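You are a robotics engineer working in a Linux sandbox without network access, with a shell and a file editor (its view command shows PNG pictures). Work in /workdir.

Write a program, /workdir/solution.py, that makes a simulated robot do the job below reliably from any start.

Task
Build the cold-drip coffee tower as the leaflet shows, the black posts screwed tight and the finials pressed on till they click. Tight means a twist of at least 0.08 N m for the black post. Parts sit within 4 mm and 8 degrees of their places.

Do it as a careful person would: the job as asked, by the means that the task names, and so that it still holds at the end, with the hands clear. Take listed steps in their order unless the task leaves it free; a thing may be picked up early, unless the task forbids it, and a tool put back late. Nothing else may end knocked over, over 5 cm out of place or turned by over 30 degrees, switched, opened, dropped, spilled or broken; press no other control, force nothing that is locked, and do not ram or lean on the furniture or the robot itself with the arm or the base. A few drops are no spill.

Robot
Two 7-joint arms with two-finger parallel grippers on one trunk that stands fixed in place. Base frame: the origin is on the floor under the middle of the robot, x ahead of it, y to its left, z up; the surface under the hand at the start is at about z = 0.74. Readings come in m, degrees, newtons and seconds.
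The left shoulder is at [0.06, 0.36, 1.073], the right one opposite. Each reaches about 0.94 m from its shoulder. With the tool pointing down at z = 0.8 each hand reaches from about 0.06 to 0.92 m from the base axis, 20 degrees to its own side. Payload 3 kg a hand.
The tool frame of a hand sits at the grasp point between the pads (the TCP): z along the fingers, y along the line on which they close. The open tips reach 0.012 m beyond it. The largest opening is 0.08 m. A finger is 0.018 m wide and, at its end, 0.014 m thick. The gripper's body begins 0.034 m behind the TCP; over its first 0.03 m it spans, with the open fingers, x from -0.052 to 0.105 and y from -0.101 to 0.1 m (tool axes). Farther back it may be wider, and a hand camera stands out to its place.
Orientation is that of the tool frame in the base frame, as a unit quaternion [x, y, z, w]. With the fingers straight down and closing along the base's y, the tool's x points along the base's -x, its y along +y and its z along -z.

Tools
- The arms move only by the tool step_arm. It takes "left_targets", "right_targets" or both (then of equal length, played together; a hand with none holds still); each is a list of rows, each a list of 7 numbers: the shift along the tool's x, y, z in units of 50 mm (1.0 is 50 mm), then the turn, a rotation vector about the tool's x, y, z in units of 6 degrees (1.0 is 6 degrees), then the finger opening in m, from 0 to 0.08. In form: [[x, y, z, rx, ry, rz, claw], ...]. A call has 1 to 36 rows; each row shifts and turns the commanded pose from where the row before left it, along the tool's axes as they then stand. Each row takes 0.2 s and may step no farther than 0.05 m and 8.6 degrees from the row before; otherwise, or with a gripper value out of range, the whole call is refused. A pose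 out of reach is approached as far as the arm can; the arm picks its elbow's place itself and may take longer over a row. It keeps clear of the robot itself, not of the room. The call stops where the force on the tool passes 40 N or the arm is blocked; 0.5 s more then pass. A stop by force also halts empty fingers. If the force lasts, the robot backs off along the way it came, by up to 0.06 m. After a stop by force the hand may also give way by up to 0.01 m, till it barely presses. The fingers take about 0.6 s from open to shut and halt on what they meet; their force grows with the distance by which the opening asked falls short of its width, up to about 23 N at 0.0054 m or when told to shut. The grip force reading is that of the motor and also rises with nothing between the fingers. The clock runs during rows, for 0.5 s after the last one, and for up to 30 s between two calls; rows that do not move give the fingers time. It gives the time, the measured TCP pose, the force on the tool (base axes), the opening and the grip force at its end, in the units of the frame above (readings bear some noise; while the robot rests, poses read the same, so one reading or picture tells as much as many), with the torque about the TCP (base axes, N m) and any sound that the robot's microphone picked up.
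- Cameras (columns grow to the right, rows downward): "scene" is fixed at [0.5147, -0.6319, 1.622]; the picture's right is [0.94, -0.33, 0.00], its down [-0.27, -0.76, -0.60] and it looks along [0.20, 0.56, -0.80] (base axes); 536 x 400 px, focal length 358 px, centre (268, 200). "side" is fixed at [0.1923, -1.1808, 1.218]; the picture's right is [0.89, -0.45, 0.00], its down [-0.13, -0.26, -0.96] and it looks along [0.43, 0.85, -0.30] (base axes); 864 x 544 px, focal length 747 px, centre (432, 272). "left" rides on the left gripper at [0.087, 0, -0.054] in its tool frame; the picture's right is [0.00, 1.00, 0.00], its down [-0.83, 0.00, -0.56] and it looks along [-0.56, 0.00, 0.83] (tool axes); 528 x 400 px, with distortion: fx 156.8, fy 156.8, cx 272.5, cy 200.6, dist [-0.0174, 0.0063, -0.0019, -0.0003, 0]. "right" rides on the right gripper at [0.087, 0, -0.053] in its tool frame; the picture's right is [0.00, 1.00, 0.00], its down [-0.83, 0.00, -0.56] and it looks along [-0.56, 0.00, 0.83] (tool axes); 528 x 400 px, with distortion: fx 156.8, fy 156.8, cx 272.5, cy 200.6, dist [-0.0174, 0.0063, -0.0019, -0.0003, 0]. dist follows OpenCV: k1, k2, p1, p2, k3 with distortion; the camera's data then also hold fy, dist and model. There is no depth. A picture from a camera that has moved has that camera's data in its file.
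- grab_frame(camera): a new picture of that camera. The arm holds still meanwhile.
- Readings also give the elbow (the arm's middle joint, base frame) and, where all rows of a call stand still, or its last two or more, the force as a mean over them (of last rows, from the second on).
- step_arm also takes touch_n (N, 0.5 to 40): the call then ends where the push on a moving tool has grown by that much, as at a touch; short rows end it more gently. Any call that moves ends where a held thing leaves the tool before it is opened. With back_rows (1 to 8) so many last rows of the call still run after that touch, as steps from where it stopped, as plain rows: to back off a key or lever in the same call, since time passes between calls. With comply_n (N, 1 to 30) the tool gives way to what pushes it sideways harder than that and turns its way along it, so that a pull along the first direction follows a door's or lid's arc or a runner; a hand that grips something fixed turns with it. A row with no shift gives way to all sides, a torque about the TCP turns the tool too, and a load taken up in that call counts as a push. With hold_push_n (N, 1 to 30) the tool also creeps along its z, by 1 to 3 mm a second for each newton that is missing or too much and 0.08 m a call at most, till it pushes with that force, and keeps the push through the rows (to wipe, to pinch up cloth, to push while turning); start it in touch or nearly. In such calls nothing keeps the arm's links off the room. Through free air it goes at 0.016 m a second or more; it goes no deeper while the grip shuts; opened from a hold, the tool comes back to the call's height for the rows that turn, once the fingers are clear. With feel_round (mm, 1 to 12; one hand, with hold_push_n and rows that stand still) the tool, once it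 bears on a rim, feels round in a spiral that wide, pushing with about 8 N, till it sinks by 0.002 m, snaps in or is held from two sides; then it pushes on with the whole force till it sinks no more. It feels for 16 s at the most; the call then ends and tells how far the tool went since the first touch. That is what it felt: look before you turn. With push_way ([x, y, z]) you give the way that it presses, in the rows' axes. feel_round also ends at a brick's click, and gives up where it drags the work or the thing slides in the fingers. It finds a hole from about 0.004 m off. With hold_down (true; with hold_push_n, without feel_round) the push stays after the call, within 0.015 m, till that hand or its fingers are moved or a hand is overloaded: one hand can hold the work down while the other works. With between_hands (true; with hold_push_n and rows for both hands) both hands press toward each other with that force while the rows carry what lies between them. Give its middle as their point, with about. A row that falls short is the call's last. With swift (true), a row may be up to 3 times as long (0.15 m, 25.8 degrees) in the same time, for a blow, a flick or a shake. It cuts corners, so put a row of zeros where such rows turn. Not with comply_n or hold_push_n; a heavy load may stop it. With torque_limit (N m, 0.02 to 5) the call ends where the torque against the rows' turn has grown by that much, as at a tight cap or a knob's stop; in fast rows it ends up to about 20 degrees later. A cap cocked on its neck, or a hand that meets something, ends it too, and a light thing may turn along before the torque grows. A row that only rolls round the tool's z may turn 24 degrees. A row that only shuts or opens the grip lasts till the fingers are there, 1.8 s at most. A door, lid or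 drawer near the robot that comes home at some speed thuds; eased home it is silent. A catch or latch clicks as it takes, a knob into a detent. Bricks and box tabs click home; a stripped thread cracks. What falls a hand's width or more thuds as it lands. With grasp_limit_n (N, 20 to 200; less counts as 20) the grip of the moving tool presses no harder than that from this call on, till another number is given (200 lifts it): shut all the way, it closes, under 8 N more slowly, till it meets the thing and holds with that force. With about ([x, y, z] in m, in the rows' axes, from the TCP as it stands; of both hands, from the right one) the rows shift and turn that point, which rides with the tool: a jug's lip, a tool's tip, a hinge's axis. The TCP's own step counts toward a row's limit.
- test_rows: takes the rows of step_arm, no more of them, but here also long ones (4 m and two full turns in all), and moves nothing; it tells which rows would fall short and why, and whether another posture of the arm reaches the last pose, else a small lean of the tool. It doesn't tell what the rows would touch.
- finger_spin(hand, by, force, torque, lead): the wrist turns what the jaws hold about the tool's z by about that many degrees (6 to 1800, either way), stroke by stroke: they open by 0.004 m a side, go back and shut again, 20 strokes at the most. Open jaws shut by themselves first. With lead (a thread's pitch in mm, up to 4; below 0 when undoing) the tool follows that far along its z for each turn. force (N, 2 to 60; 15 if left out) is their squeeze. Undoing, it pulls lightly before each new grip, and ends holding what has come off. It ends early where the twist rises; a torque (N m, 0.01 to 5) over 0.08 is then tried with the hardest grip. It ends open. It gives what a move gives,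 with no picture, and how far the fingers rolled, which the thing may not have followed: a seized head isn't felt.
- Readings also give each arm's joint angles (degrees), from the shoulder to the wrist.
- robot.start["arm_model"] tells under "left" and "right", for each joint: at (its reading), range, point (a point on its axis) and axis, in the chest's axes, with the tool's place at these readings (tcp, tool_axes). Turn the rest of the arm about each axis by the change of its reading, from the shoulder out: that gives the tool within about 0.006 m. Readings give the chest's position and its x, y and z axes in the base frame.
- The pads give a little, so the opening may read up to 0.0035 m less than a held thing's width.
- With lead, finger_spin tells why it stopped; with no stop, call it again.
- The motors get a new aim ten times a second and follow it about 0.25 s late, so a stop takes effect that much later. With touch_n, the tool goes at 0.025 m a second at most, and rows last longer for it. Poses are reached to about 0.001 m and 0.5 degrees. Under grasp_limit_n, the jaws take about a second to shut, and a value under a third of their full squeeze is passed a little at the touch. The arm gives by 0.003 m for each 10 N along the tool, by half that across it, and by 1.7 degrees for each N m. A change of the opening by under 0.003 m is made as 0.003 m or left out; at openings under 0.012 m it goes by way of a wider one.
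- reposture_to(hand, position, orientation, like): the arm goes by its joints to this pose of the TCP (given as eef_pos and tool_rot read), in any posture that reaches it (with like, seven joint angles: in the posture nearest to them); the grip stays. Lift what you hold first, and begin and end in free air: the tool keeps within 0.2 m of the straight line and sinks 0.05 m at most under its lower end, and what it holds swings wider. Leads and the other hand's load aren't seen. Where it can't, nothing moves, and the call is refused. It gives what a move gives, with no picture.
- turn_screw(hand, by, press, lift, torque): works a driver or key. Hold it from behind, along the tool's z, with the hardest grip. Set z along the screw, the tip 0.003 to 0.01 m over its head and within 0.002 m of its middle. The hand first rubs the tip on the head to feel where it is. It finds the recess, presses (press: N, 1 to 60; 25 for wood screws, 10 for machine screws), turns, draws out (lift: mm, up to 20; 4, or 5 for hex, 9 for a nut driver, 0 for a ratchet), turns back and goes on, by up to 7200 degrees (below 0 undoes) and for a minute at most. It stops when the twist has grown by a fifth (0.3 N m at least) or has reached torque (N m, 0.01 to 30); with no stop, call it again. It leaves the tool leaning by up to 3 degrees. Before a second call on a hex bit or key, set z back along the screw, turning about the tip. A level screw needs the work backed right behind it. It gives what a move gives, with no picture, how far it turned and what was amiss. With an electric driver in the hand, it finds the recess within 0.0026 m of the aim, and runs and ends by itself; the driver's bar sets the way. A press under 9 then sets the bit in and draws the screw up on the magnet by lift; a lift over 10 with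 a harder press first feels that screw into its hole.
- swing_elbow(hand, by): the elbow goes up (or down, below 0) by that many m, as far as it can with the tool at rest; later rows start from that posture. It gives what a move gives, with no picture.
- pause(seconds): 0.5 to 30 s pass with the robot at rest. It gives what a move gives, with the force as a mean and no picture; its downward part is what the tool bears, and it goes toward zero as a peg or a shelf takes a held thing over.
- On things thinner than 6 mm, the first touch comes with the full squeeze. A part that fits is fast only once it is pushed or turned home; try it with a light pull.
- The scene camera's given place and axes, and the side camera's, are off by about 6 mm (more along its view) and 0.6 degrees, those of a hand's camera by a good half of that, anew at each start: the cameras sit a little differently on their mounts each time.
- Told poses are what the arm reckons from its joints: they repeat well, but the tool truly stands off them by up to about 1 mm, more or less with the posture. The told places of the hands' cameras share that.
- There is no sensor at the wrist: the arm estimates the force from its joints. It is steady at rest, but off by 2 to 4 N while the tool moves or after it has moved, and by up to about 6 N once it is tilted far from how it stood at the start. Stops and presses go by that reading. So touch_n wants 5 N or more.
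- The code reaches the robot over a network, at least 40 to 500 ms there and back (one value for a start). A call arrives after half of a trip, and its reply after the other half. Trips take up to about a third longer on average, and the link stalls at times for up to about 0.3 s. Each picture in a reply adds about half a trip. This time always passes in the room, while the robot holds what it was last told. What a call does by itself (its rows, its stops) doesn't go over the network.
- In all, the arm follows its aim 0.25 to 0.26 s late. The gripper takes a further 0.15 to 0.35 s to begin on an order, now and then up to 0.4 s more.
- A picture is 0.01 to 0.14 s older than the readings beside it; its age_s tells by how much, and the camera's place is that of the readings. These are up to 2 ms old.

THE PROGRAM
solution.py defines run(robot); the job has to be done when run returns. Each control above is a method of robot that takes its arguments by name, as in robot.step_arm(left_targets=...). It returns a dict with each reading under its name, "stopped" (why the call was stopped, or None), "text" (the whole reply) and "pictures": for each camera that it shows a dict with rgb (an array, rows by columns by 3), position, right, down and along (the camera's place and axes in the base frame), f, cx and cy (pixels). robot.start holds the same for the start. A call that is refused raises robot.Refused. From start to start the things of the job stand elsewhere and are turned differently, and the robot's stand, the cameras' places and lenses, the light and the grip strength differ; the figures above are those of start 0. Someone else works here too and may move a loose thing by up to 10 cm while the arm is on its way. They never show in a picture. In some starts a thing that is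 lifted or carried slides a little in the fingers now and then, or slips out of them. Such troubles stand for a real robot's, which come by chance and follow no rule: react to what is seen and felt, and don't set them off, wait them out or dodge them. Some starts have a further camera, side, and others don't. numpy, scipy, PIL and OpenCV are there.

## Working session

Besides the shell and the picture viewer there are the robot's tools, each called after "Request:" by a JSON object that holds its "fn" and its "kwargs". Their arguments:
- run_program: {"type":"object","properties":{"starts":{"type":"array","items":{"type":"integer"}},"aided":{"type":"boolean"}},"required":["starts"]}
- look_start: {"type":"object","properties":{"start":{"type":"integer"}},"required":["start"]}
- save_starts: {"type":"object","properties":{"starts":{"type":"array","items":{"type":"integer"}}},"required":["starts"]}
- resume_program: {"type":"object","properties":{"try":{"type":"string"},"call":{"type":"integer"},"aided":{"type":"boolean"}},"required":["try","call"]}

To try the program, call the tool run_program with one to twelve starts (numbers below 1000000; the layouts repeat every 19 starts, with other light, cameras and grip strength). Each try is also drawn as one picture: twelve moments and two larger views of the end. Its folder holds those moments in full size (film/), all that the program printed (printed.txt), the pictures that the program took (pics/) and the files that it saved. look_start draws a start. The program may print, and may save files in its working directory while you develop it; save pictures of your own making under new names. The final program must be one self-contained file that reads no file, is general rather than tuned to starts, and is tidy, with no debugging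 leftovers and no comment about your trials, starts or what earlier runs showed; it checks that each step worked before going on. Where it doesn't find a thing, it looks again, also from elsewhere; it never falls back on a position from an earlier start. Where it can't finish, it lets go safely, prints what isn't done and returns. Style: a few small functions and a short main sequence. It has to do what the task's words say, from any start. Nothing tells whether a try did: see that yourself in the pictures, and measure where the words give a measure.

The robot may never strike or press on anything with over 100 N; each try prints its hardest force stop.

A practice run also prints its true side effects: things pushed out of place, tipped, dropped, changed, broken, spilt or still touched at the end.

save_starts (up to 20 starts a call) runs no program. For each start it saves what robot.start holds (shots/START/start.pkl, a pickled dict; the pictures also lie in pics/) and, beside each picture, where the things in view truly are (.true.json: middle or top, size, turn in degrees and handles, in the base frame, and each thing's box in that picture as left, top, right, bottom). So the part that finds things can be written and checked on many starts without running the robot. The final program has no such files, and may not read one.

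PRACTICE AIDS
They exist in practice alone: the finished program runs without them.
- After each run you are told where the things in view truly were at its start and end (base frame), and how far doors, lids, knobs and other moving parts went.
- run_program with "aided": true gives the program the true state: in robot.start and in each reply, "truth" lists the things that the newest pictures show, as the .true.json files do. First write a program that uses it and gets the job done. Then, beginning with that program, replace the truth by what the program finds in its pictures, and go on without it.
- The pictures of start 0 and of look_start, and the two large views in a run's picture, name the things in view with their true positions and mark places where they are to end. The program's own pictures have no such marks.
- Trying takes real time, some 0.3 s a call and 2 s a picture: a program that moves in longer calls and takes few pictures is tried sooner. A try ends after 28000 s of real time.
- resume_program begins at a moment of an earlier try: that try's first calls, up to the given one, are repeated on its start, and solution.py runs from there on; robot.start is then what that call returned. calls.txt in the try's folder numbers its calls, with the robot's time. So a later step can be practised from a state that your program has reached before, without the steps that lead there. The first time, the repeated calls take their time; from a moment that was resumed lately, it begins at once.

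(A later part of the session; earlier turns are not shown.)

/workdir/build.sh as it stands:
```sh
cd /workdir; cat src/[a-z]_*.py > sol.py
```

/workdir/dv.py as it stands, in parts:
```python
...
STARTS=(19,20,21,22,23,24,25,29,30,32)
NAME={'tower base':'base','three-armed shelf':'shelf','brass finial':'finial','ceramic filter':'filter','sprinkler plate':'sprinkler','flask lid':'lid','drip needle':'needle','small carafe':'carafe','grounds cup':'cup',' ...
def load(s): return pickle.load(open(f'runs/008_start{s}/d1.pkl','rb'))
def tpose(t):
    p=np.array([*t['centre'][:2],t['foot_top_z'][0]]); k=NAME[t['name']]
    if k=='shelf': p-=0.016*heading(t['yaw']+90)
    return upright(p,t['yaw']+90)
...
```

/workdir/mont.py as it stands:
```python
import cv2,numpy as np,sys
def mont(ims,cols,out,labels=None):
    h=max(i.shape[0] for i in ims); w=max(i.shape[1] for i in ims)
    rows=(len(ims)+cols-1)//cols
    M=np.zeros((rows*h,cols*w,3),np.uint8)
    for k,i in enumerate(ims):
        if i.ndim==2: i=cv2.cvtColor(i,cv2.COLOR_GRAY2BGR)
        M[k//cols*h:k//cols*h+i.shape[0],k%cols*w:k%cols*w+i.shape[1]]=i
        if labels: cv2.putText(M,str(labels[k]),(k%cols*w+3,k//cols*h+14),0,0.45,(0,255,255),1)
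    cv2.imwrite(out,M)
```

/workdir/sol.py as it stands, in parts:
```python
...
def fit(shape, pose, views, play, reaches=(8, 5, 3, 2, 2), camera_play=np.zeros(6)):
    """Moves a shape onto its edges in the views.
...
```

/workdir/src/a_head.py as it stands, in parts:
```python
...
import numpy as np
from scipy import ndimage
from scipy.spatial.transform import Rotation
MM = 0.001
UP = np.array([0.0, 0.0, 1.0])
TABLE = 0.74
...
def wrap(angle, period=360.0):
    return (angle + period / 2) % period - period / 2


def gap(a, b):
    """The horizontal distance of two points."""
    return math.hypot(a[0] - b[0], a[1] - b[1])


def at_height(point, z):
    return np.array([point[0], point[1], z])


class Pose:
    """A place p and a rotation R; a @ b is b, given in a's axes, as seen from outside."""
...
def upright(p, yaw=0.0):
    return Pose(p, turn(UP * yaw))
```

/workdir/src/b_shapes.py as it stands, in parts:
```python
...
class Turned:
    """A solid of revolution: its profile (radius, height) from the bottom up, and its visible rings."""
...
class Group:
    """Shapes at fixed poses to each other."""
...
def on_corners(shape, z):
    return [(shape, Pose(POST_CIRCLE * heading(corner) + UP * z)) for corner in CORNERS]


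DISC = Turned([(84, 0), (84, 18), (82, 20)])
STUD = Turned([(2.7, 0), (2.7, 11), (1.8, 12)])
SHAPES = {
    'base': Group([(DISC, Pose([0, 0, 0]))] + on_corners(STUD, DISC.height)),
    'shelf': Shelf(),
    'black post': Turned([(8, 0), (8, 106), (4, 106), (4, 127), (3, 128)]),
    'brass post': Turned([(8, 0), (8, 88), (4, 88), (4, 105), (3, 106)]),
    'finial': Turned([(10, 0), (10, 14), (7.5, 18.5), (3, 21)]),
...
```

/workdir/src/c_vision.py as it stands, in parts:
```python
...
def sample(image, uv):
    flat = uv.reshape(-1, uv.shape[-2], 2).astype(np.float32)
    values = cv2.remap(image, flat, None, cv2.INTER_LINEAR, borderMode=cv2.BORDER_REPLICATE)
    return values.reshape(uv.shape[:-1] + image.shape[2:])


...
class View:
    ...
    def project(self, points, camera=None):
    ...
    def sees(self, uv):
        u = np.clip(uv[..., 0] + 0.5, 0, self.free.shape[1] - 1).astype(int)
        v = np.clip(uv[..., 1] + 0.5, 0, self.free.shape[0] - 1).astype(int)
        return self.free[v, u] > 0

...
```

```bash
cd /workdir && python - <<'E'
import re
s=open('src/b_shapes.py').read()
i=s.index("    'black post': Turned")
s=s[:i]+"""    'black post': Turned([(7.6, 0), (7.6, 106), (4, 106), (4, 126.5), (2.5, 128.5)]),
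    'brass post': Turned([(7.6, 0), (7.6, 87), (3.8, 87), (3.8, 104.5), (2.3, 106.5)]),
    'finial': Turned([(9.2, 0), (9.2, 16), (8.3, 18.5), (3, 21)]),
    'filter': Turned([(19.8, 0), (19.8, 7), (2.4, 7), (2.4, 38), (6, 38), (6, 49)]),
    'sprinkler': Turned([(24, 0), (24, 7), (28.5, 7), (28.5, 16)], rings=[(23.5, 16)]),
    'lid': Turned([(20, 0), (20, 7), (28, 7), (28, 16)], rings=[(4.5, 15)]),
    'needle': Turned([(1.5, 0), (3.9, 5), (3.9, 109), (8.8, 109), (8.8, 122.5)]),
    'carafe': Turned([(38, 0), (38, 54), (24, 70), (24, 88)], rings=[(22.8, 89), (37.2, 54)], glass=True),
    'cup': Turned([(24.2, 0), (24.2, 14), (29, 14), (29, 60)], rings=[(27.8, 61)], glass=True),
    'flask': Turned([(24.2, 0), (24.2, 10), (36, 10), (36, 71), (26, 80), (26, 96)],
                    rings=[(25, 97), (35, 71.5)], glass=True),
}
"""
open('src/b_shapes.py','w').write(s)
E
cat > src/d_search.py <<'E'


# ---------------------------------------------------------------- searching

CELL = 0.002
RACK = 0.012
COUNTS = {'base': 1, 'shelf': 2, 'black post': 3, 'brass post': 3, 'needle': 1, 'lid': 1, 'finial': 3,
          'flask': 1, 'carafe': 1, 'cup': 1, 'sprinkler': 1, 'filter': 1}
RACKED = ('black post', 'brass post', 'needle')

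# What gives a part away: (feature, height over the table, inner radius, outer radius, weight).
SIGNS = {
    'base': [('wood', 16, 0, 78, 0.8), ('rim', 16, 81, 86, 0.4)],
    'shelf': [('wood', 10, 28, 37, 0.9), ('wood', 10, 0, 14, -0.8), ('rim', 10, 23, 27, 0.3)],
    'black post': [('black', z, 0, 4, 0.35) for z in (50, 88, 115)] + [('black', 88, 20, 24, -0.6)],
    'brass post': [('brass', z, 0, 4, 0.35) for z in (30, 60, 88)],
    'needle': [('brass', 127, 0, 6, 0.9), ('brass', 88, 0, 6, -0.3), ('wood', 10, 10, 16, 0.4)],
    'lid': [('wood', 16, 8, 24, 0.8), ('wood', 16, 38, 42, -1.0), ('rim', 16, 26, 30, 0.4)],
    'finial': [('brass', 10, 0, 6, 1.1), ('brass', 10, 20, 26, -1.0), ('wood', 10, 18, 26, -0.6)],
    'flask': [('rim', 97, 23, 27, 0.8), ('rim', 72, 33, 37, 0.6)],
    'carafe': [('rim', 88, 21, 25, 0.8), ('rim', 54, 35, 39, 0.6)],
    'cup': [('rim', 60, 26, 30, 1.0), ('rim', 10, 20, 25, 0.4)],
    'sprinkler': [('rim', 16, 22, 30, 1.4), ('wood', 16, 0, 24, -1.0)],
    'filter': [('rim', 5, 18, 22, 0.9), ('rim', 46, 4, 8, 0.7), ('wood', 5, 0, 18, -1.0)],
}


def ramp(value, low, high):
    return np.clip((value - low) / (high - low), 0, 1)


def colours(rgb):
    """How much the pixels look like wood, brass, black plastic and bare table."""
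    red, green, blue = np.moveaxis(rgb, -1, 0)
    warmth, gold = (red - green) / (red + 0.05), (green - blue) / (red + 0.05)
    brass = ramp(gold, 0.2, 0.34) * ramp(warmth, -0.02, 0.04)
    return {'wood': ramp(warmth, 0.07, 0.14) * (1 - brass), 'brass': brass, 'black': ramp(red, 0.3, 0.17),
            'table': ramp(red, 0.5, 0.7) * ramp(np.abs(warmth), 0.12, 0.07)}


class Map:
    """What the views show on level planes over a rectangle of the table."""

    def __init__(self, views, low, high):
        self.views, self.layers = views, {}
        self.grid = np.stack(np.meshgrid(np.arange(low[0], high[0], CELL), np.arange(low[1], high[1], CELL),
                                         [0.0], indexing='ij'), -1)[:, :, 0].astype(np.float32)

    def layer(self, height):
        if height not in self.layers:
            points = self.grid + (UP * (TABLE + height * MM)).astype(np.float32)
            total, sums = 1e-3, {}
            for view in self.views:
                uv = cv2.resize(view.project(points[::4, ::4]), None, fx=4, fy=4)
                uv = np.roll(uv, (-1, -1), (0, 1))[:points.shape[0], :points.shape[1]]
                weight = view.sees(uv) * (0.3 ** 2 / np.sum((points - view.camera.p.astype(np.float32)) ** 2, 2)) ** 3
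                rgb = sample(view.rgb, uv)
                light = np.log(cv2.GaussianBlur(rgb.mean(2), (0, 0), 0.7) + 0.1)
                slope = cv2.Sobel(light, -1, 0, 1, scale=1 / 8) + 1j * cv2.Sobel(light, -1, 1, 0, scale=1 / 8)
                features = dict(colours(rgb), rim=slope ** 2 / (np.abs(slope) ** 2 + 0.02 ** 2))
                sums = {name: sums.get(name, 0) + weight * value for name, value in features.items()}
                total = total + weight
            self.layers[height] = {name: value / total for name, value in sums.items()}
        return self.layers[height]

    def score(self, kind):
        total = 0
        for feature, height, inner, outer, weight in SIGNS[kind]:
            span = np.arange(-math.ceil(outer * MM / CELL), math.ceil(outer * MM / CELL) + 1) * CELL / MM
            offsets = span[:, None] + 1j * span
            ring = (np.abs(offsets) >= inner) & (np.abs(offsets) <= outer)
            kernel = ring * (np.exp(-2j * np.angle(offsets)) if feature == 'rim' else 1) / ring.sum()
            total = total + weight * signal.fftconvolve(self.layer(height)[feature], kernel, 'same').real
        return total

    def peaks(self, kind, allowed, count):
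        """The likeliest places for this kind of part, with their scores."""
        score = np.where(allowed, self.score(kind), 0)
        tops = np.argwhere((score == ndimage.maximum_filter(score, 11)) & (score > 0.15))
        tops = sorted(map(tuple, tops), key=lambda top: -score[top])[:count]
        return [(self.grid[top].astype(float), float(score[top])) for top in tops]

    def table_edges(self):
        """The table's front edge and its right and left ends."""
        labels, _ = ndimage.label(ndimage.binary_opening(self.layer(0)['table'] > 0.4, iterations=4))
        top = labels == np.argmax(np.bincount(labels[labels > 0]))
        rows, columns = np.flatnonzero(top.sum(1) * CELL > 0.3), np.flatnonzero(top.sum(0) * CELL > 0.12)
        return self.grid[rows[0], 0, 0], self.grid[0, columns[0], 1], self.grid[0, columns[-1], 1]
E
sed -i 's/from scipy import ndimage/from scipy import ndimage, signal/' src/a_head.py; sh build.sh
cat > t4.py <<'E'
from dv import *
import sys
for s in STARTS:
    p,T=load(s)
    vs=[view(c) for k,c in p.items() if k[0]=='s' and k[1] in 'RL']
    t0=time.time(); M=Map(vs,(0.3,-0.8),(1.02,0.72)); e=M.table_edges()
    g=M.grid; allowed=(g[...,0]>e[0]-0.03)&(g[...,0]<e[0]+0.5)&(g[...,1]>e[1])&(g[...,1]<e[2])
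    out=[]
    for k,n in COUNTS.items():
        pk=M.peaks(k,allowed,n+3)
        tt=[tpose(t).p for t in T if NAME[t['name']]==k]
        out.append(k[:5]+' '+' '.join(('*' if min(gap(q,x) for x in tt)<0.012 else '')+'%d'%(100*sc) for q,sc in pk))
    print(s,np.array(e),'%.1fs'%(time.time()-t0),' | '.join(out),flush=True)
E
python t4.py
```

```text
19 [ 0.48 -0.67  0.72] 3.0s base *109 50 32 29 | shelf *102 *102 43 37 37 | black *92 *85 85 78 75 59 | brass *104 *99 *99 60 54 54 | needl *123 90 85 79 | lid *113 84 63 51 | finia 106 *105 100 59 39 39 | flask *97 57 52 52 | caraf *90 66 50 46 | cup *74 46 42 40 | sprin 75 *72 58 51 | filte *82 66 56 48
20 [ 0.49 -0.72  0.51] 3.4s base *112 42 41 28 | shelf *109 *105 38 38 38 | black 90 *90 *85 80 78 73 | brass *104 *104 *104 50 49 46 | needl *122 82 81 64 | lid *113 77 55 47 | finia *108 100 95 50 49 42 | flask *76 56 53 44 | caraf *84 54 48 45 | cup *79 44 43 42 | sprin *113 67 47 47 | filte *95 65 65 47
21 [ 0.49 -0.62  0.61] 3.4s base *110 46 46 40 | shelf *108 *105 54 39 37 | black 93 *92 *91 87 82 80 | brass *104 *98 *98 59 51 41 | needl *126 83 83 83 | lid *111 81 67 51 | finia *108 107 103 55 54 50 | flask *98 51 45 43 | caraf *81 55 47 46 | cup *76 43 41 40 | sprin *93 77 69 58 | filte 74 74 45 38
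22 [ 0.39 -0.57  0.67] 3.5s base *109 40 38 32 | shelf *100 *96 54 42 36 | black *94 94 *93 89 72 66 | brass *104 *104 *99 42 41 39 | needl *118 85 82 81 | lid *111 62 57 52 | finia *98 97 73 70 55 46 | flask *90 61 59 49 | caraf *70 63 59 46 | cup *73 51 49 49 | sprin *91 64 58 56 | filte *89 66 60 49
23 [ 0.44 -0.67  0.72] 3.4s base *112 46 44 29 | shelf *115 *108 37 36 36 | black 95 *91 *90 61 58 45 | brass *103 *87 *86 58 56 43 | needl 104 102 *100 88 | lid *104 68 62 48 | finia *107 106 96 48 39 23 | flask *82 60 45 44 | caraf *67 57 55 45 | cup *68 58 50 46 | sprin *89 79 57 47 | filte *78 76 68 53
24 [ 0.38 -0.72  0.38] 3.6s base *110 40 40 31 | shelf *106 *106 38 37 34 | black *94 78 *60 59 53 51 | brass *102 *101 *96 53 46 39 | needl *119 81 75 63 | lid 105 72 60 52 | finia 107 101 *98 52 52 48 | flask *101 56 55 51 | caraf 88 *86 63 47 | cup *84 66 56 53 | sprin *82 78 49 48 | filte 83 79 *72 46
25 [ 0.48 -0.72  0.53] 3.7s base *109 42 42 32 | shelf *102 *102 48 35 34 | black *88 88 82 78 71 *69 | brass *103 *97 *95 57 49 34 | needl *114 93 71 68 | lid *115 70 47 45 | finia 105 *97 95 47 42 31 | flask *86 58 57 47 | caraf *74 69 60 47 | cup *69 66 41 41 | sprin *93 62 48 47 | filte *86 64 62 46
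29 [ 0.49 -0.66  0.56] 3.5s base *111 43 42 31 | shelf *112 *106 38 36 35 | black 89 86 *84 *81 81 70 | brass *104 *104 *99 40 36 31 | needl *120 84 73 72 | lid *110 68 52 45 | finia *103 101 99 58 54 44 | flask *99 54 47 40 | caraf 84 *69 50 43 | cup *78 70 47 44 | sprin *102 68 67 51 | filte 80 79 *64 39
30 [ 0.49 -0.72  0.52] 3.5s base *114 43 42 31 | shelf *113 *104 43 43 35 | black 94 82 81 76 *71 *59 | brass *104 *103 *102 47 31 31 | needl *128 86 78 63 | lid *113 83 51 49 | finia *106 101 96 48 43 43 | flask *87 53 45 39 | caraf *81 72 59 45 | cup *70 53 48 47 | sprin 66 66 *59 55 | filte *77 74 60 41
32 [ 0.38 -0.63  0.36] 3.6s base *107 31 26 25 | shelf *112 *108 37 35 35 | black 68 63 62 60 60 57 | brass 70 54 35 33 33 32 | needl *119 77 77 74 | lid *107 81 53 51 | finia *103 102 102 31 19 | flask 84 *66 54 53 | caraf *72 58 52 51 | cup *60 58 52 50 | sprin *87 67 67 66 | filte 105 *66 64 40
```

```bash
cd /workdir && cat >> src/d_search.py <<'E'


def nearest_views(views, point, count):
    seeing = [view for view in views if view.sees(view.project(point))]
    return sorted(seeing, key=lambda view: np.linalg.norm(view.camera.p - point))[:count]


def measure(kind, place, views, play=0.005):
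    """Fits a part that stands near this place."""
    views = nearest_views(views, place, 4)
    yaws = {'base': range(0, 120, 5), 'shelf': range(0, 120, 15)}.get(kind, [0])
    loose = [play, play, 0, 0, 0, 5 if len(yaws) > 1 else 0]
    if kind == 'base':
        place = fit(DISC, Pose(place), views, loose[:5] + [0]).pose.p
        yaws = [max(yaws, key=lambda yaw: fit(STUDS, upright(place, yaw), views, np.zeros(6), [2]).support)]
    return max((fit(SHAPES[kind], upright(place, yaw), views, loose, (4, 3, 2, 2)) for yaw in yaws),
               key=lambda result: result.support)


def search(chart, kind, count, others, bounds):
    """The poses of up to count parts of a kind, best first, that keep clear of the other (kind, pose)."""
    x, y = chart.grid[..., 0], chart.grid[..., 1]
    allowed = (x > bounds[0] - 0.03) & (x < bounds[0] + 0.52) & (y > bounds[1])
    for other, pose in others:
        allowed &= np.hypot(x - pose.p[0], y - pose.p[1]) > CORES[other] + CORES[kind]
    found = []
    peaks = chart.peaks(kind, allowed, count + 3)
    for place, score in peaks:
        if score > peaks[min(count, len(peaks)) - 1][1] - 0.3:
            result = measure(kind, at_height(place, TABLE + RACK * (kind in RACKED)), chart.views)
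            found.append((score + result.support, result.pose))
    found.sort(key=lambda entry: -entry[0])
    print(kind[:7], np.array([f[0] for f in found]), end=' ')
    return [pose for merit, pose in found[:count] if merit > 0.9]
E
python - <<'E'
s=open('/workdir/src/d_search.py').read()
s=s.replace("RACKED =","""CORES = {'base': 0.084, 'shelf': 0.04, 'black post': 0.012, 'brass post': 0.012, 'needle': 0.02, 'lid': 0.028,
         'finial': 0.01, 'flask': 0.034, 'carafe': 0.036, 'cup': 0.027, 'sprinkler': 0.027, 'filter': 0.019}
RACKED =""").replace("'base': 1, 'shelf': 2, 'black post': 3, 'brass post': 3,","'base': 1, 'shelf': 2, 'brass post': 3, 'black post': 3,")
open('/workdir/src/d_search.py','w').write(s)
s=open('/workdir/src/b_shapes.py').read()
s=s.replace("SHAPES = {","STUDS = Group(on_corners(STUD, DISC.height))\nSHAPES = {").replace("Group([(DISC, Pose([0, 0, 0]))] + on_corners(STUD, DISC.height))","Group([(DISC, Pose([0, 0, 0]))] + STUDS.members)")
open('/workdir/src/b_shapes.py','w').write(s)
E
sh build.sh
cat > t4.py <<'E'
from dv import *
import sys
for s in map(int,sys.argv[1:]):
    p,T=load(s)
    vs=[view(c) for k,c in p.items() if k[0]=='s' and k[1] in 'RL']
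    t0=time.time(); M=Map(vs,(0.3,-0.8),(1.02,0.62)); e=M.table_edges()
    parts=[]; out=[]
    for k,n in COUNTS.items():
        new=search(M,k,n,parts,e); parts+=[(k,q) for q in new]
        for t in T:
            if NAME[t['name']]==k:
                q=min(new,key=lambda q:gap(q.p,tpose(t).p)) if new else Pose([0,0,0])
                d=gap(q.p,tpose(t).p)*1e3; dy=wrap(q.yaw-tpose(t).yaw,120) if k in('base','shelf') else 0
                if d>6 or abs(dy)>3: out.append('%s %.0fmm %.0fdeg %s'%(k,d,dy,tpose(t).p))
    print('\n==',s,len(parts),'%.1fs'%(time.time()-t0),out,flush=True)
E
(python t4.py 19 20 21 22 23 > /tmp/a & python t4.py 24 25 29 30 32 > /tmp/b; wait; cat /tmp/a /tmp/b)
```

```text
base [1.81] shelf [1.63 1.62] brass p [1.79 1.77 1.66] black p [1.64 1.61 1.46 1.11 0.97 0.71] needle [1.87] lid [2.06] finial [1.92 1.92 1.78] flask [1.74] carafe [1.42] cup [1.51] sprinkl [1.3  0.62 0.56 0.54] filter [1.52] 
== 19 19 5.0s ['base 8mm -0deg [ 0.74 -0.04  0.74]', 'brass post 6mm 0deg [0.68 0.35 0.75]', 'brass post 6mm 0deg [0.73 0.32 0.75]', 'brass post 7mm 0deg [0.79 0.29 0.75]', 'needle 8mm 0deg [ 0.72 -0.33  0.75]', 'lid 8mm 0deg [ 0.56 -0.4   0.74]', 'finial 8mm 0deg [ 0.78 -0.22  0.74]', 'flask 8mm 0deg [ 0.79 -0.45  0.74]', 'carafe 8mm 0deg [ 0.58 -0.06  0.74]', 'cup 10mm 0deg [ 0.85 -0.19  0.74]', 'sprinkler 9mm 0deg [ 0.54 -0.22  0.74]', 'filter 8mm 0deg [ 0.69 -0.2   0.74]']
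base [1.89] shelf [1.77 1.72] brass p [1.85 1.75 1.7 ] black p [1.66 1.51 1.41 1.02 1.02 0.93] needle [1.78] lid [2.06] finial [1.85 1.84 1.72] flask [1.51 0.72] carafe [1.33] cup [1.59] sprinkl [1.76] filter [1.62] 
== 20 19 4.7s []
base [1.72] shelf [1.67 1.65] brass p [1.67 1.65 1.57] black p [1.5  1.48 1.47 1.19 1.18 1.15] needle [1.92] lid [2.01] finial [2.03 2.01 1.62] flask [1.76] carafe [1.48] cup [1.61] sprinkl [1.6] filter [0.88 0.49 0.48 0.38] 
== 21 18 4.5s ['shelf 6mm 0deg [0.62 0.23 0.74]', 'filter 595mm 0deg [0.58 0.13 0.74]']
base [1.56] shelf [1.61 1.28] brass p [1.78 1.68 1.67] black p [1.62 1.62 1.58 1.15 0.84 0.79] needle [1.73] lid [1.89] finial [1.69 1.55 1.16 0.96] flask [1.55 0.65] carafe [1.35 0.66 0.61 0.51] cup [1.4  0.6  0.56] sprinkl [1.31] filter [1.36] 
== 22 19 4.8s ['shelf 5mm -5deg [0.54 0.07 0.74]', 'sprinkler 8mm 0deg [ 0.74 -0.12  0.74]']
base [1.62] shelf [1.87 1.86] brass p [1.84 1.67 1.66 0.85] black p [1.74 1.7  1.7  0.94] needle [1.46 1.19] lid [1.52] finial [1.68 1.63 1.48] flask [1.19 0.73] carafe [0.96 0.63 0.57 0.54] cup [1.17 0.88 0.65 0.63] sprinkl [1.21] filter [1.21 0.71] 
== 23 19 4.7s ['carafe 59mm 0deg [ 0.74 -0.22  0.74]', 'carafe 95mm 0deg [ 0.7  -0.23  0.74]']
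base [1.69] shelf [1.75 1.66] brass p [1.7  1.64 1.63] black p [1.64 1.44 1.27 0.7  0.68 0.63] needle [1.74] lid [1.95] finial [1.88 1.72 1.58] flask [1.64] carafe [1.49 0.76] cup [1.52 0.88 0.72 0.66] sprinkl [1.36 0.7 ] filter [1.32 0.65] 
== 24 19 4.6s ['base 8mm 0deg [ 0.68 -0.07  0.74]', 'shelf 6mm -1deg [0.48 0.16 0.74]', 'shelf 7mm -0deg [0.74 0.11 0.74]', 'needle 9mm 0deg [ 0.68 -0.35  0.75]', 'lid 10mm 0deg [ 0.89 -0.42  0.74]', 'finial 7mm 0deg [ 0.44 -0.21  0.74]', 'flask 9mm 0deg [ 0.71 -0.61  0.74]', 'carafe 8mm 0deg [ 0.79 -0.25  0.74]', 'carafe 70mm 0deg [ 0.8  -0.18  0.74]', 'carafe 79mm 0deg [ 0.8  -0.17  0.74]', 'cup 9mm 0deg [ 0.48 -0.5   0.74]', 'sprinkler 8mm 0deg [ 0.54 -0.2   0.74]', 'filter 7mm 0deg [ 0.5  -0.01  0.74]']
base [1.64] shelf [1.59 1.5 ] brass p [1.75 1.68 1.65] black p [1.61 1.58 1.42 1.03 1.02 0.89] needle [1.62 1.21] lid [1.87] finial [1.77 1.73 1.7 ] flask [1.42 0.62] carafe [1.36 0.54 0.53] cup [1.33 0.51 0.48 0.48] sprinkl [1.35] filter [1.4] 
== 25 19 5.2s ['flask 6mm 0deg [ 0.81 -0.42  0.74]', 'carafe 7mm 0deg [ 0.89 -0.29  0.74]', 'carafe 63mm 0deg [ 0.92 -0.34  0.74]', 'cup 7mm 0deg [ 0.57 -0.42  0.74]']
base [1.66] shelf [1.88 1.68] brass p [1.77 1.73 1.31] black p [1.58 1.54 1.51 1.48 1.1  0.88] needle [1.77] lid [1.64] finial [1.82 1.63 1.6 ] flask [1.51] carafe [1.02 0.51 0.48] cup [1.43] sprinkl [1.55] filter [1.26 0.6 ] 
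== 29 19 4.8s ['brass post 9mm 0deg [0.67 0.31 0.75]']
base [1.88] shelf [1.91 1.86] brass p [1.84 1.8  1.74] black p [1.72 1.53 1.41 1.05 1.03 0.94] needle [1.8] lid [1.84] finial [1.81 1.78 1.76] flask [1.41] carafe [1.44] cup [1.46] sprinkl [1.07 0.61 0.61 0.52] filter [1.36] 
== 30 19 5.2s ['flask 6mm 0deg [ 0.89 -0.59  0.74]']
base [1.67] shelf [2.01 1.7 ] brass p [1.93 1.89 1.8  0.99] black p [1.77 1.73 1.41 1.03 0.92 0.8 ] needle [1.61] lid [1.48] finial [1.89 1.53 1.52] flask [1.15 0.95 0.72] carafe [0.7  0.68 0.63 0.6 ] cup [0.94 0.67 0.52 0.51] sprinkl [1.31] filter [1.19 0.49 0.47 0.45] 
== 32 18 4.9s ['black post 9mm 0deg [0.53 0.46 0.75]', 'black post 6mm 0deg [0.59 0.44 0.75]', 'lid 6mm 0deg [ 0.71 -0.36  0.74]', 'flask 194mm 0deg [ 0.52 -0.3   0.74]', 'carafe 691mm 0deg [ 0.67 -0.17  0.74]']
```

```bash
cd /workdir && sed -i "s/vs=\[view(c) for k,c/vs=[view(c,fx[s,k[1]]) for k,c/; s/^import sys/import sys; fx=pickle.load(open('fx.pkl','rb'))/" t4.py && (python t4.py 19 20 21 22 23 > /tmp/a & python t4.py 24 25 29 30 32 > /tmp/b; wait; cat /tmp/a /tmp/b | cut -c1-420)
```

```text
base [1.9] shelf [1.83 1.81] brass p [1.88 1.87 1.73] black p [1.72 1.67 1.58 1.12 0.96 0.7 ] needle [1.85] lid [2.07] finial [1.93 1.9  1.88] flask [1.73] carafe [1.63] cup [1.62] sprinkl [1.24 0.62 0.57 0.57] filter [1.56] 
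== 19 19 5.1s []
base [1.82] shelf [1.85 1.77] brass p [1.89 1.88 1.83] black p [1.68 1.6  1.58 1.04 0.98 0.98] needle [1.74] lid [2.04] finial [1.82 1.81 1.71] flask [1.48 0.77] carafe [1.51] cup [1.61] sprinkl [1.75] filter [1.51] 
== 20 19 5.3s []
base [1.79] shelf [1.73 1.71] brass p [1.74 1.66 1.58] black p [1.55 1.54 1.52 1.17 1.14 1.12] needle [1.91] lid [2.03] finial [1.99 1.98 1.67] flask [1.81] carafe [1.47] cup [1.64] sprinkl [1.61] filter [0.98 0.5  0.46 0.4 ] 
== 21 19 4.9s []
base [1.88] shelf [1.84 1.82] brass p [1.75 1.69 1.68] black p [1.65 1.64 1.59 1.16 0.85 0.78] needle [1.74] lid [2.03] finial [1.75 1.74 1.67 0.94] flask [1.54 0.85 0.65] carafe [1.4  0.69 0.63 0.54] cup [1.53 0.6  0.56] sprinkl [1.48] filter [1.5] 
== 22 19 4.9s []
base [1.84] shelf [1.87 1.86] brass p [1.85 1.68 1.67 0.77] black p [1.75 1.68 1.66 0.98] needle [1.53 1.18] lid [2.01] finial [1.82 1.74 1.69] flask [1.53 0.74 0.65] carafe [1.21 0.64 0.63 0.6 ] cup [1.48 0.89 0.69 0.66] sprinkl [1.37] filter [1.37] 
== 23 19 5.0s ['carafe 61mm 0deg [ 0.74 -0.22  0.74]', 'carafe 97mm 0deg [ 0.7  -0.23  0.74]']
base [1.81] shelf [1.93 1.9 ] brass p [1.85 1.77 1.72] black p [1.74 1.56 1.44 0.7  0.67 0.54] needle [1.74] lid [1.97] finial [1.89 1.77 1.66] flask [1.65] carafe [1.51 0.75] cup [1.59] sprinkl [1.42 0.7 ] filter [1.34 0.64 0.5 ] 
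== 24 19 4.8s ['carafe 68mm 0deg [ 0.8  -0.18  0.74]', 'carafe 77mm 0deg [ 0.8  -0.17  0.74]']
base [1.79] shelf [1.78 1.77] brass p [1.83 1.76 1.67] black p [1.64 1.64 1.46 1.07 1.03 0.92] needle [1.61 1.24] lid [2.01] finial [1.78 1.75 1.74] flask [1.46 0.61] carafe [1.35 0.54 0.51 0.47] cup [1.49 0.53 0.5 ] sprinkl [1.35] filter [1.24 0.62] 
== 25 19 4.9s ['carafe 61mm 0deg [ 0.92 -0.34  0.74]']
base [1.8] shelf [1.92 1.76] brass p [1.85 1.78 1.76] black p [1.63 1.61 1.55 1.12 0.94 0.94] needle [1.86] lid [2.01] finial [1.9  1.84 1.82] flask [1.7] carafe [1.44] cup [1.53] sprinkl [1.58] filter [1.19 0.64 0.54 0.37] 
== 29 19 4.9s []
base [1.84] shelf [1.88 1.81] brass p [1.83 1.83 1.76] black p [1.74 1.55 1.4  1.05 0.99 0.96] needle [1.81] lid [1.96] finial [1.79 1.77 1.69] flask [1.39 0.82] carafe [1.46] cup [1.56] sprinkl [1.05 0.61 0.53 0.5 ] filter [1.33 0.53] 
== 30 19 4.7s []
base [1.87] shelf [2.01 1.69] brass p [1.92 1.87 1.79] black p [1.77 1.72 1.26 1.04 0.92 0.82] needle [1.66] lid [1.88] finial [1.89 1.78 1.69] flask [1.45 0.88 0.63] carafe [1.55] cup [1.44] sprinkl [1.63] filter [1.22] 
== 32 19 4.9s ['black post 21mm 0deg [0.53 0.46 0.75]']
```

```bash
cd /workdir && python - <<'E'
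from dv import *
p,T=load(19); print(T[0]); print({k:v for k,v in p['sR0'].items() if k!='rgb'})
s=pickle.load(open('shots/3/start.pkl','rb')); print(s.keys()); print(s['text'][:1500]); print(s['arm_model']['left'])
for i in range(19):
    s=pickle.load(open(f'shots/{i}/start.pkl','rb')); print(s['chest position'],s['chest axes'][0],end=';')
E
ls runs/006_start15; grep -n -i "spin\|sound\|hear" runs/006_start15/*.txt | cut -c1-400 | head -20
```

```text
{'name': 'tower base', 'centre': [0.745, -0.04, 0.756], 'size': [0.168, 0.168, 0.032], 'yaw': -86.0, 'tilt': 0, 'foot_top_z': [0.74, 0.772]}
{'position': array([ 0.44, -0.5 ,  1.05]), 'right': array([-0.,  1.,  0.]), 'down': array([ 0.83, -0.  ,  0.56]), 'along': array([ 0.56,  0.  , -0.83]), 'f': 156.8, 'cx': 272.5, 'cy': 200.6, 'fy': 156.8, 'dist': array([-0.02,  0.01, -0.  , -0.  ,  0.  ]), 'model': 'radial', 'age_s': 0.037, 'tool': (array([ 0.53, -0.5 ,  1.  ]), array([[-1., -0., -0.],
       [-0.,  1.,  0.],
       [ 0.,  0., -1.]])), 'open': 0.0799, 'side': 'right', 'q': [-7.1, -4.6, -9.5, 135.1, -0.9, 49.6, -16.0], 'keys': ['stopped', 'text', 'taken', 'truth', 'pictures']}
dict_keys(['stopped', 'text', 'clock', 'left_eef_pos', 'left_tool_rot', 'left_force', 'left_ft_torque', 'left_opening', 'left_grip_force', 'left_joint angles', 'left_elbow', 'right_eef_pos', 'right_tool_rot', 'right_force', 'right_ft_torque', 'right_opening', 'right_grip_force', 'right_joint angles', 'right_elbow', 'chest position', 'chest axes', 'pictures', 'arm_model'])
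clock: 0.0
left_eef_pos: [0.4834, 0.1849, 1.085]
left_tool_rot: [-0.002, 1.0, -0.001, 0.001]
left_force: [0.0, 0.0, 0.0]
left_ft_torque: [0.0, 0.0, 0.0]
left_opening: 0.08
left_grip_force: 0.1
left_joint angles: [12.5, -16.2, 9.4, 134.0, 3.0, 62.0, 20.3]
left_elbow: [0.0471, 0.3491, 1.3992]
right_eef_pos: [0.5908, -0.2445, 1.0309]
right_tool_rot: [0.0, 1.0, 0.0, 0.0]
right_force: [0.0, 0.0, 0.0]
right_ft_torque: [0.0, 0.0, 0.0]
right_opening: 0.08
right_grip_force: 0.0
right_joint angles: [7.6, 1.6, 4.7, 122.8, -0.2, 55.6, 12.4]
right_elbow: [0.1501, -0.3413, 1.3871]
chest position: [0.0, 0.0002, 1.0729]
chest axes: [[1.0, 0.0004, 0.0], [-0.0004, 1.0, 0.0], [0.0, 0.0, 1.0]]
{'at': [12.5, -16.18, 9.37, 133.96, 2.99, 61.97, 20.3], 'range': [[-164.0, 164.0], [-99.0, 99.0], [-164.0, 164.0], [6.0, 174.0], [-164.0, 164.0], [-33.0, 179.0], [-209.0, 119.0]], 'point': [[0.06, 0.36, 0.0], [0.06, 0.36, 0.0], [-0.026, 0.379, 0.3035], [0.0475, 0.349, 0.3262], [0.4008, 0.2151, 0.2189], [0.4008, 0.2151, 0.2189], [0.4835, 0.1847, 0.112]], 'axis': [[0.0, 0.0, -1.0], [0.2164, 0.9763, 0.0], [0.272, -0.0603, -0.9604], [0.3661, 0.9295, 0.0454], [-0.8294, 0.3039, 0.4688], [0.3436, 0.9391, -0.0008], [-0.0009, 0.0012, 1.0]], 'slides': [False, False, False, False, False, False, False], 'tcp': [0.4836, 0.1846, 0.012], 'tool_axes': [[-1.0, -0.0036, -0.0009], [-0.0036, 1.0, -0.0012], [0.0009, -0.0012, -1.0]]}
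[-0.0, -0.0001, 1.0729] [1.0, 0.0004, 0.0];[-0.0001, -0.0, 1.0731] [1.0, 0.0004, 0.0];[0.0001, -0.0001, 1.0729] [1.0, 0.0004, 0.0];[0.0, 0.0002, 1.0729] [1.0, 0.0004, 0.0];[0.0001, -0.0001, 1.073] [1.0, 0.0004, 0.0];[0.0001, 0.0, 1.073] [1.0, 0.0004, 0.0];[0.0001, 0.0001, 1.0729] [1.0, 0.0004, 0.0];[-0.0, 0.0, 1.0731] [1.0, 0.0004, 0.0];[-0.0001, 0.0, 1.073] [1.0, 0.0, 0.0];[-0.0001, 0.0001, 1.0731] [1.0, 0.0, 0.0];[0.0001, 0.0001, 1.0729] [1.0, 0.0004, 0.0];[0.0, -0.0, 1.0731] [1.0, 0.0004, 0.0];[-0.0001, 0.0001, 1.073] [1.0, 0.0004, 0.0];[-0.0001, 0.0001, 1.0732] [1.0, 0.0, 0.0];[-0.0, 0.0, 1.0731] [1.0, 0.0004, 0.0];[-0.0, 0.0001, 1.073] [1.0, 0.0004, 0.0];[0.0001, 0.0001, 1.073] [1.0, 0.0004, 0.0];[0.0001, 0.0001, 1.073] [1.0, 0.0004, 0.0];[0.0, -0.0, 1.073] [1.0, 0.0004, 0.0];calls.txt
e1.pkl
film
film.png
log.txt
pics
printed.txt
solution.py
runs/006_start15/calls.txt:19:19 72.6 s finger_spin
runs/006_start15/calls.txt:20:20 121.2 s finger_spin
runs/006_start15/calls.txt:21:21 142.0 s finger_spin
runs/006_start15/log.txt:15:spin t 72.6 p [ 0.6014 -0.0271  0.8638] tilt [  0.31  -0.47 150.09] f [ 0.1  1.1 -0.2] T [ 0.04 -0.03 -0.09] open 0.0263 gf 0.1 stop None
runs/006_start15/log.txt:17:spin t 121.2 p [ 0.6016 -0.0269  0.8618] tilt [ -0.31  -0.93 149.98] f [ 1.   0.1 -0.8] T [ 0.    0.16 -0.12] open 0.0256 gf 0.0 stop None
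runs/006_start15/log.txt:19:spin t 142.0 p [ 0.6014 -0.0265  0.8618] tilt [  0.36   0.12 -62.01] f [ 0.8  1.2 -0.6] T [0.01 0.03 0.01] open 0.0256 gf 0.0 stop the twist at the wrist rose to the torque asked for
```

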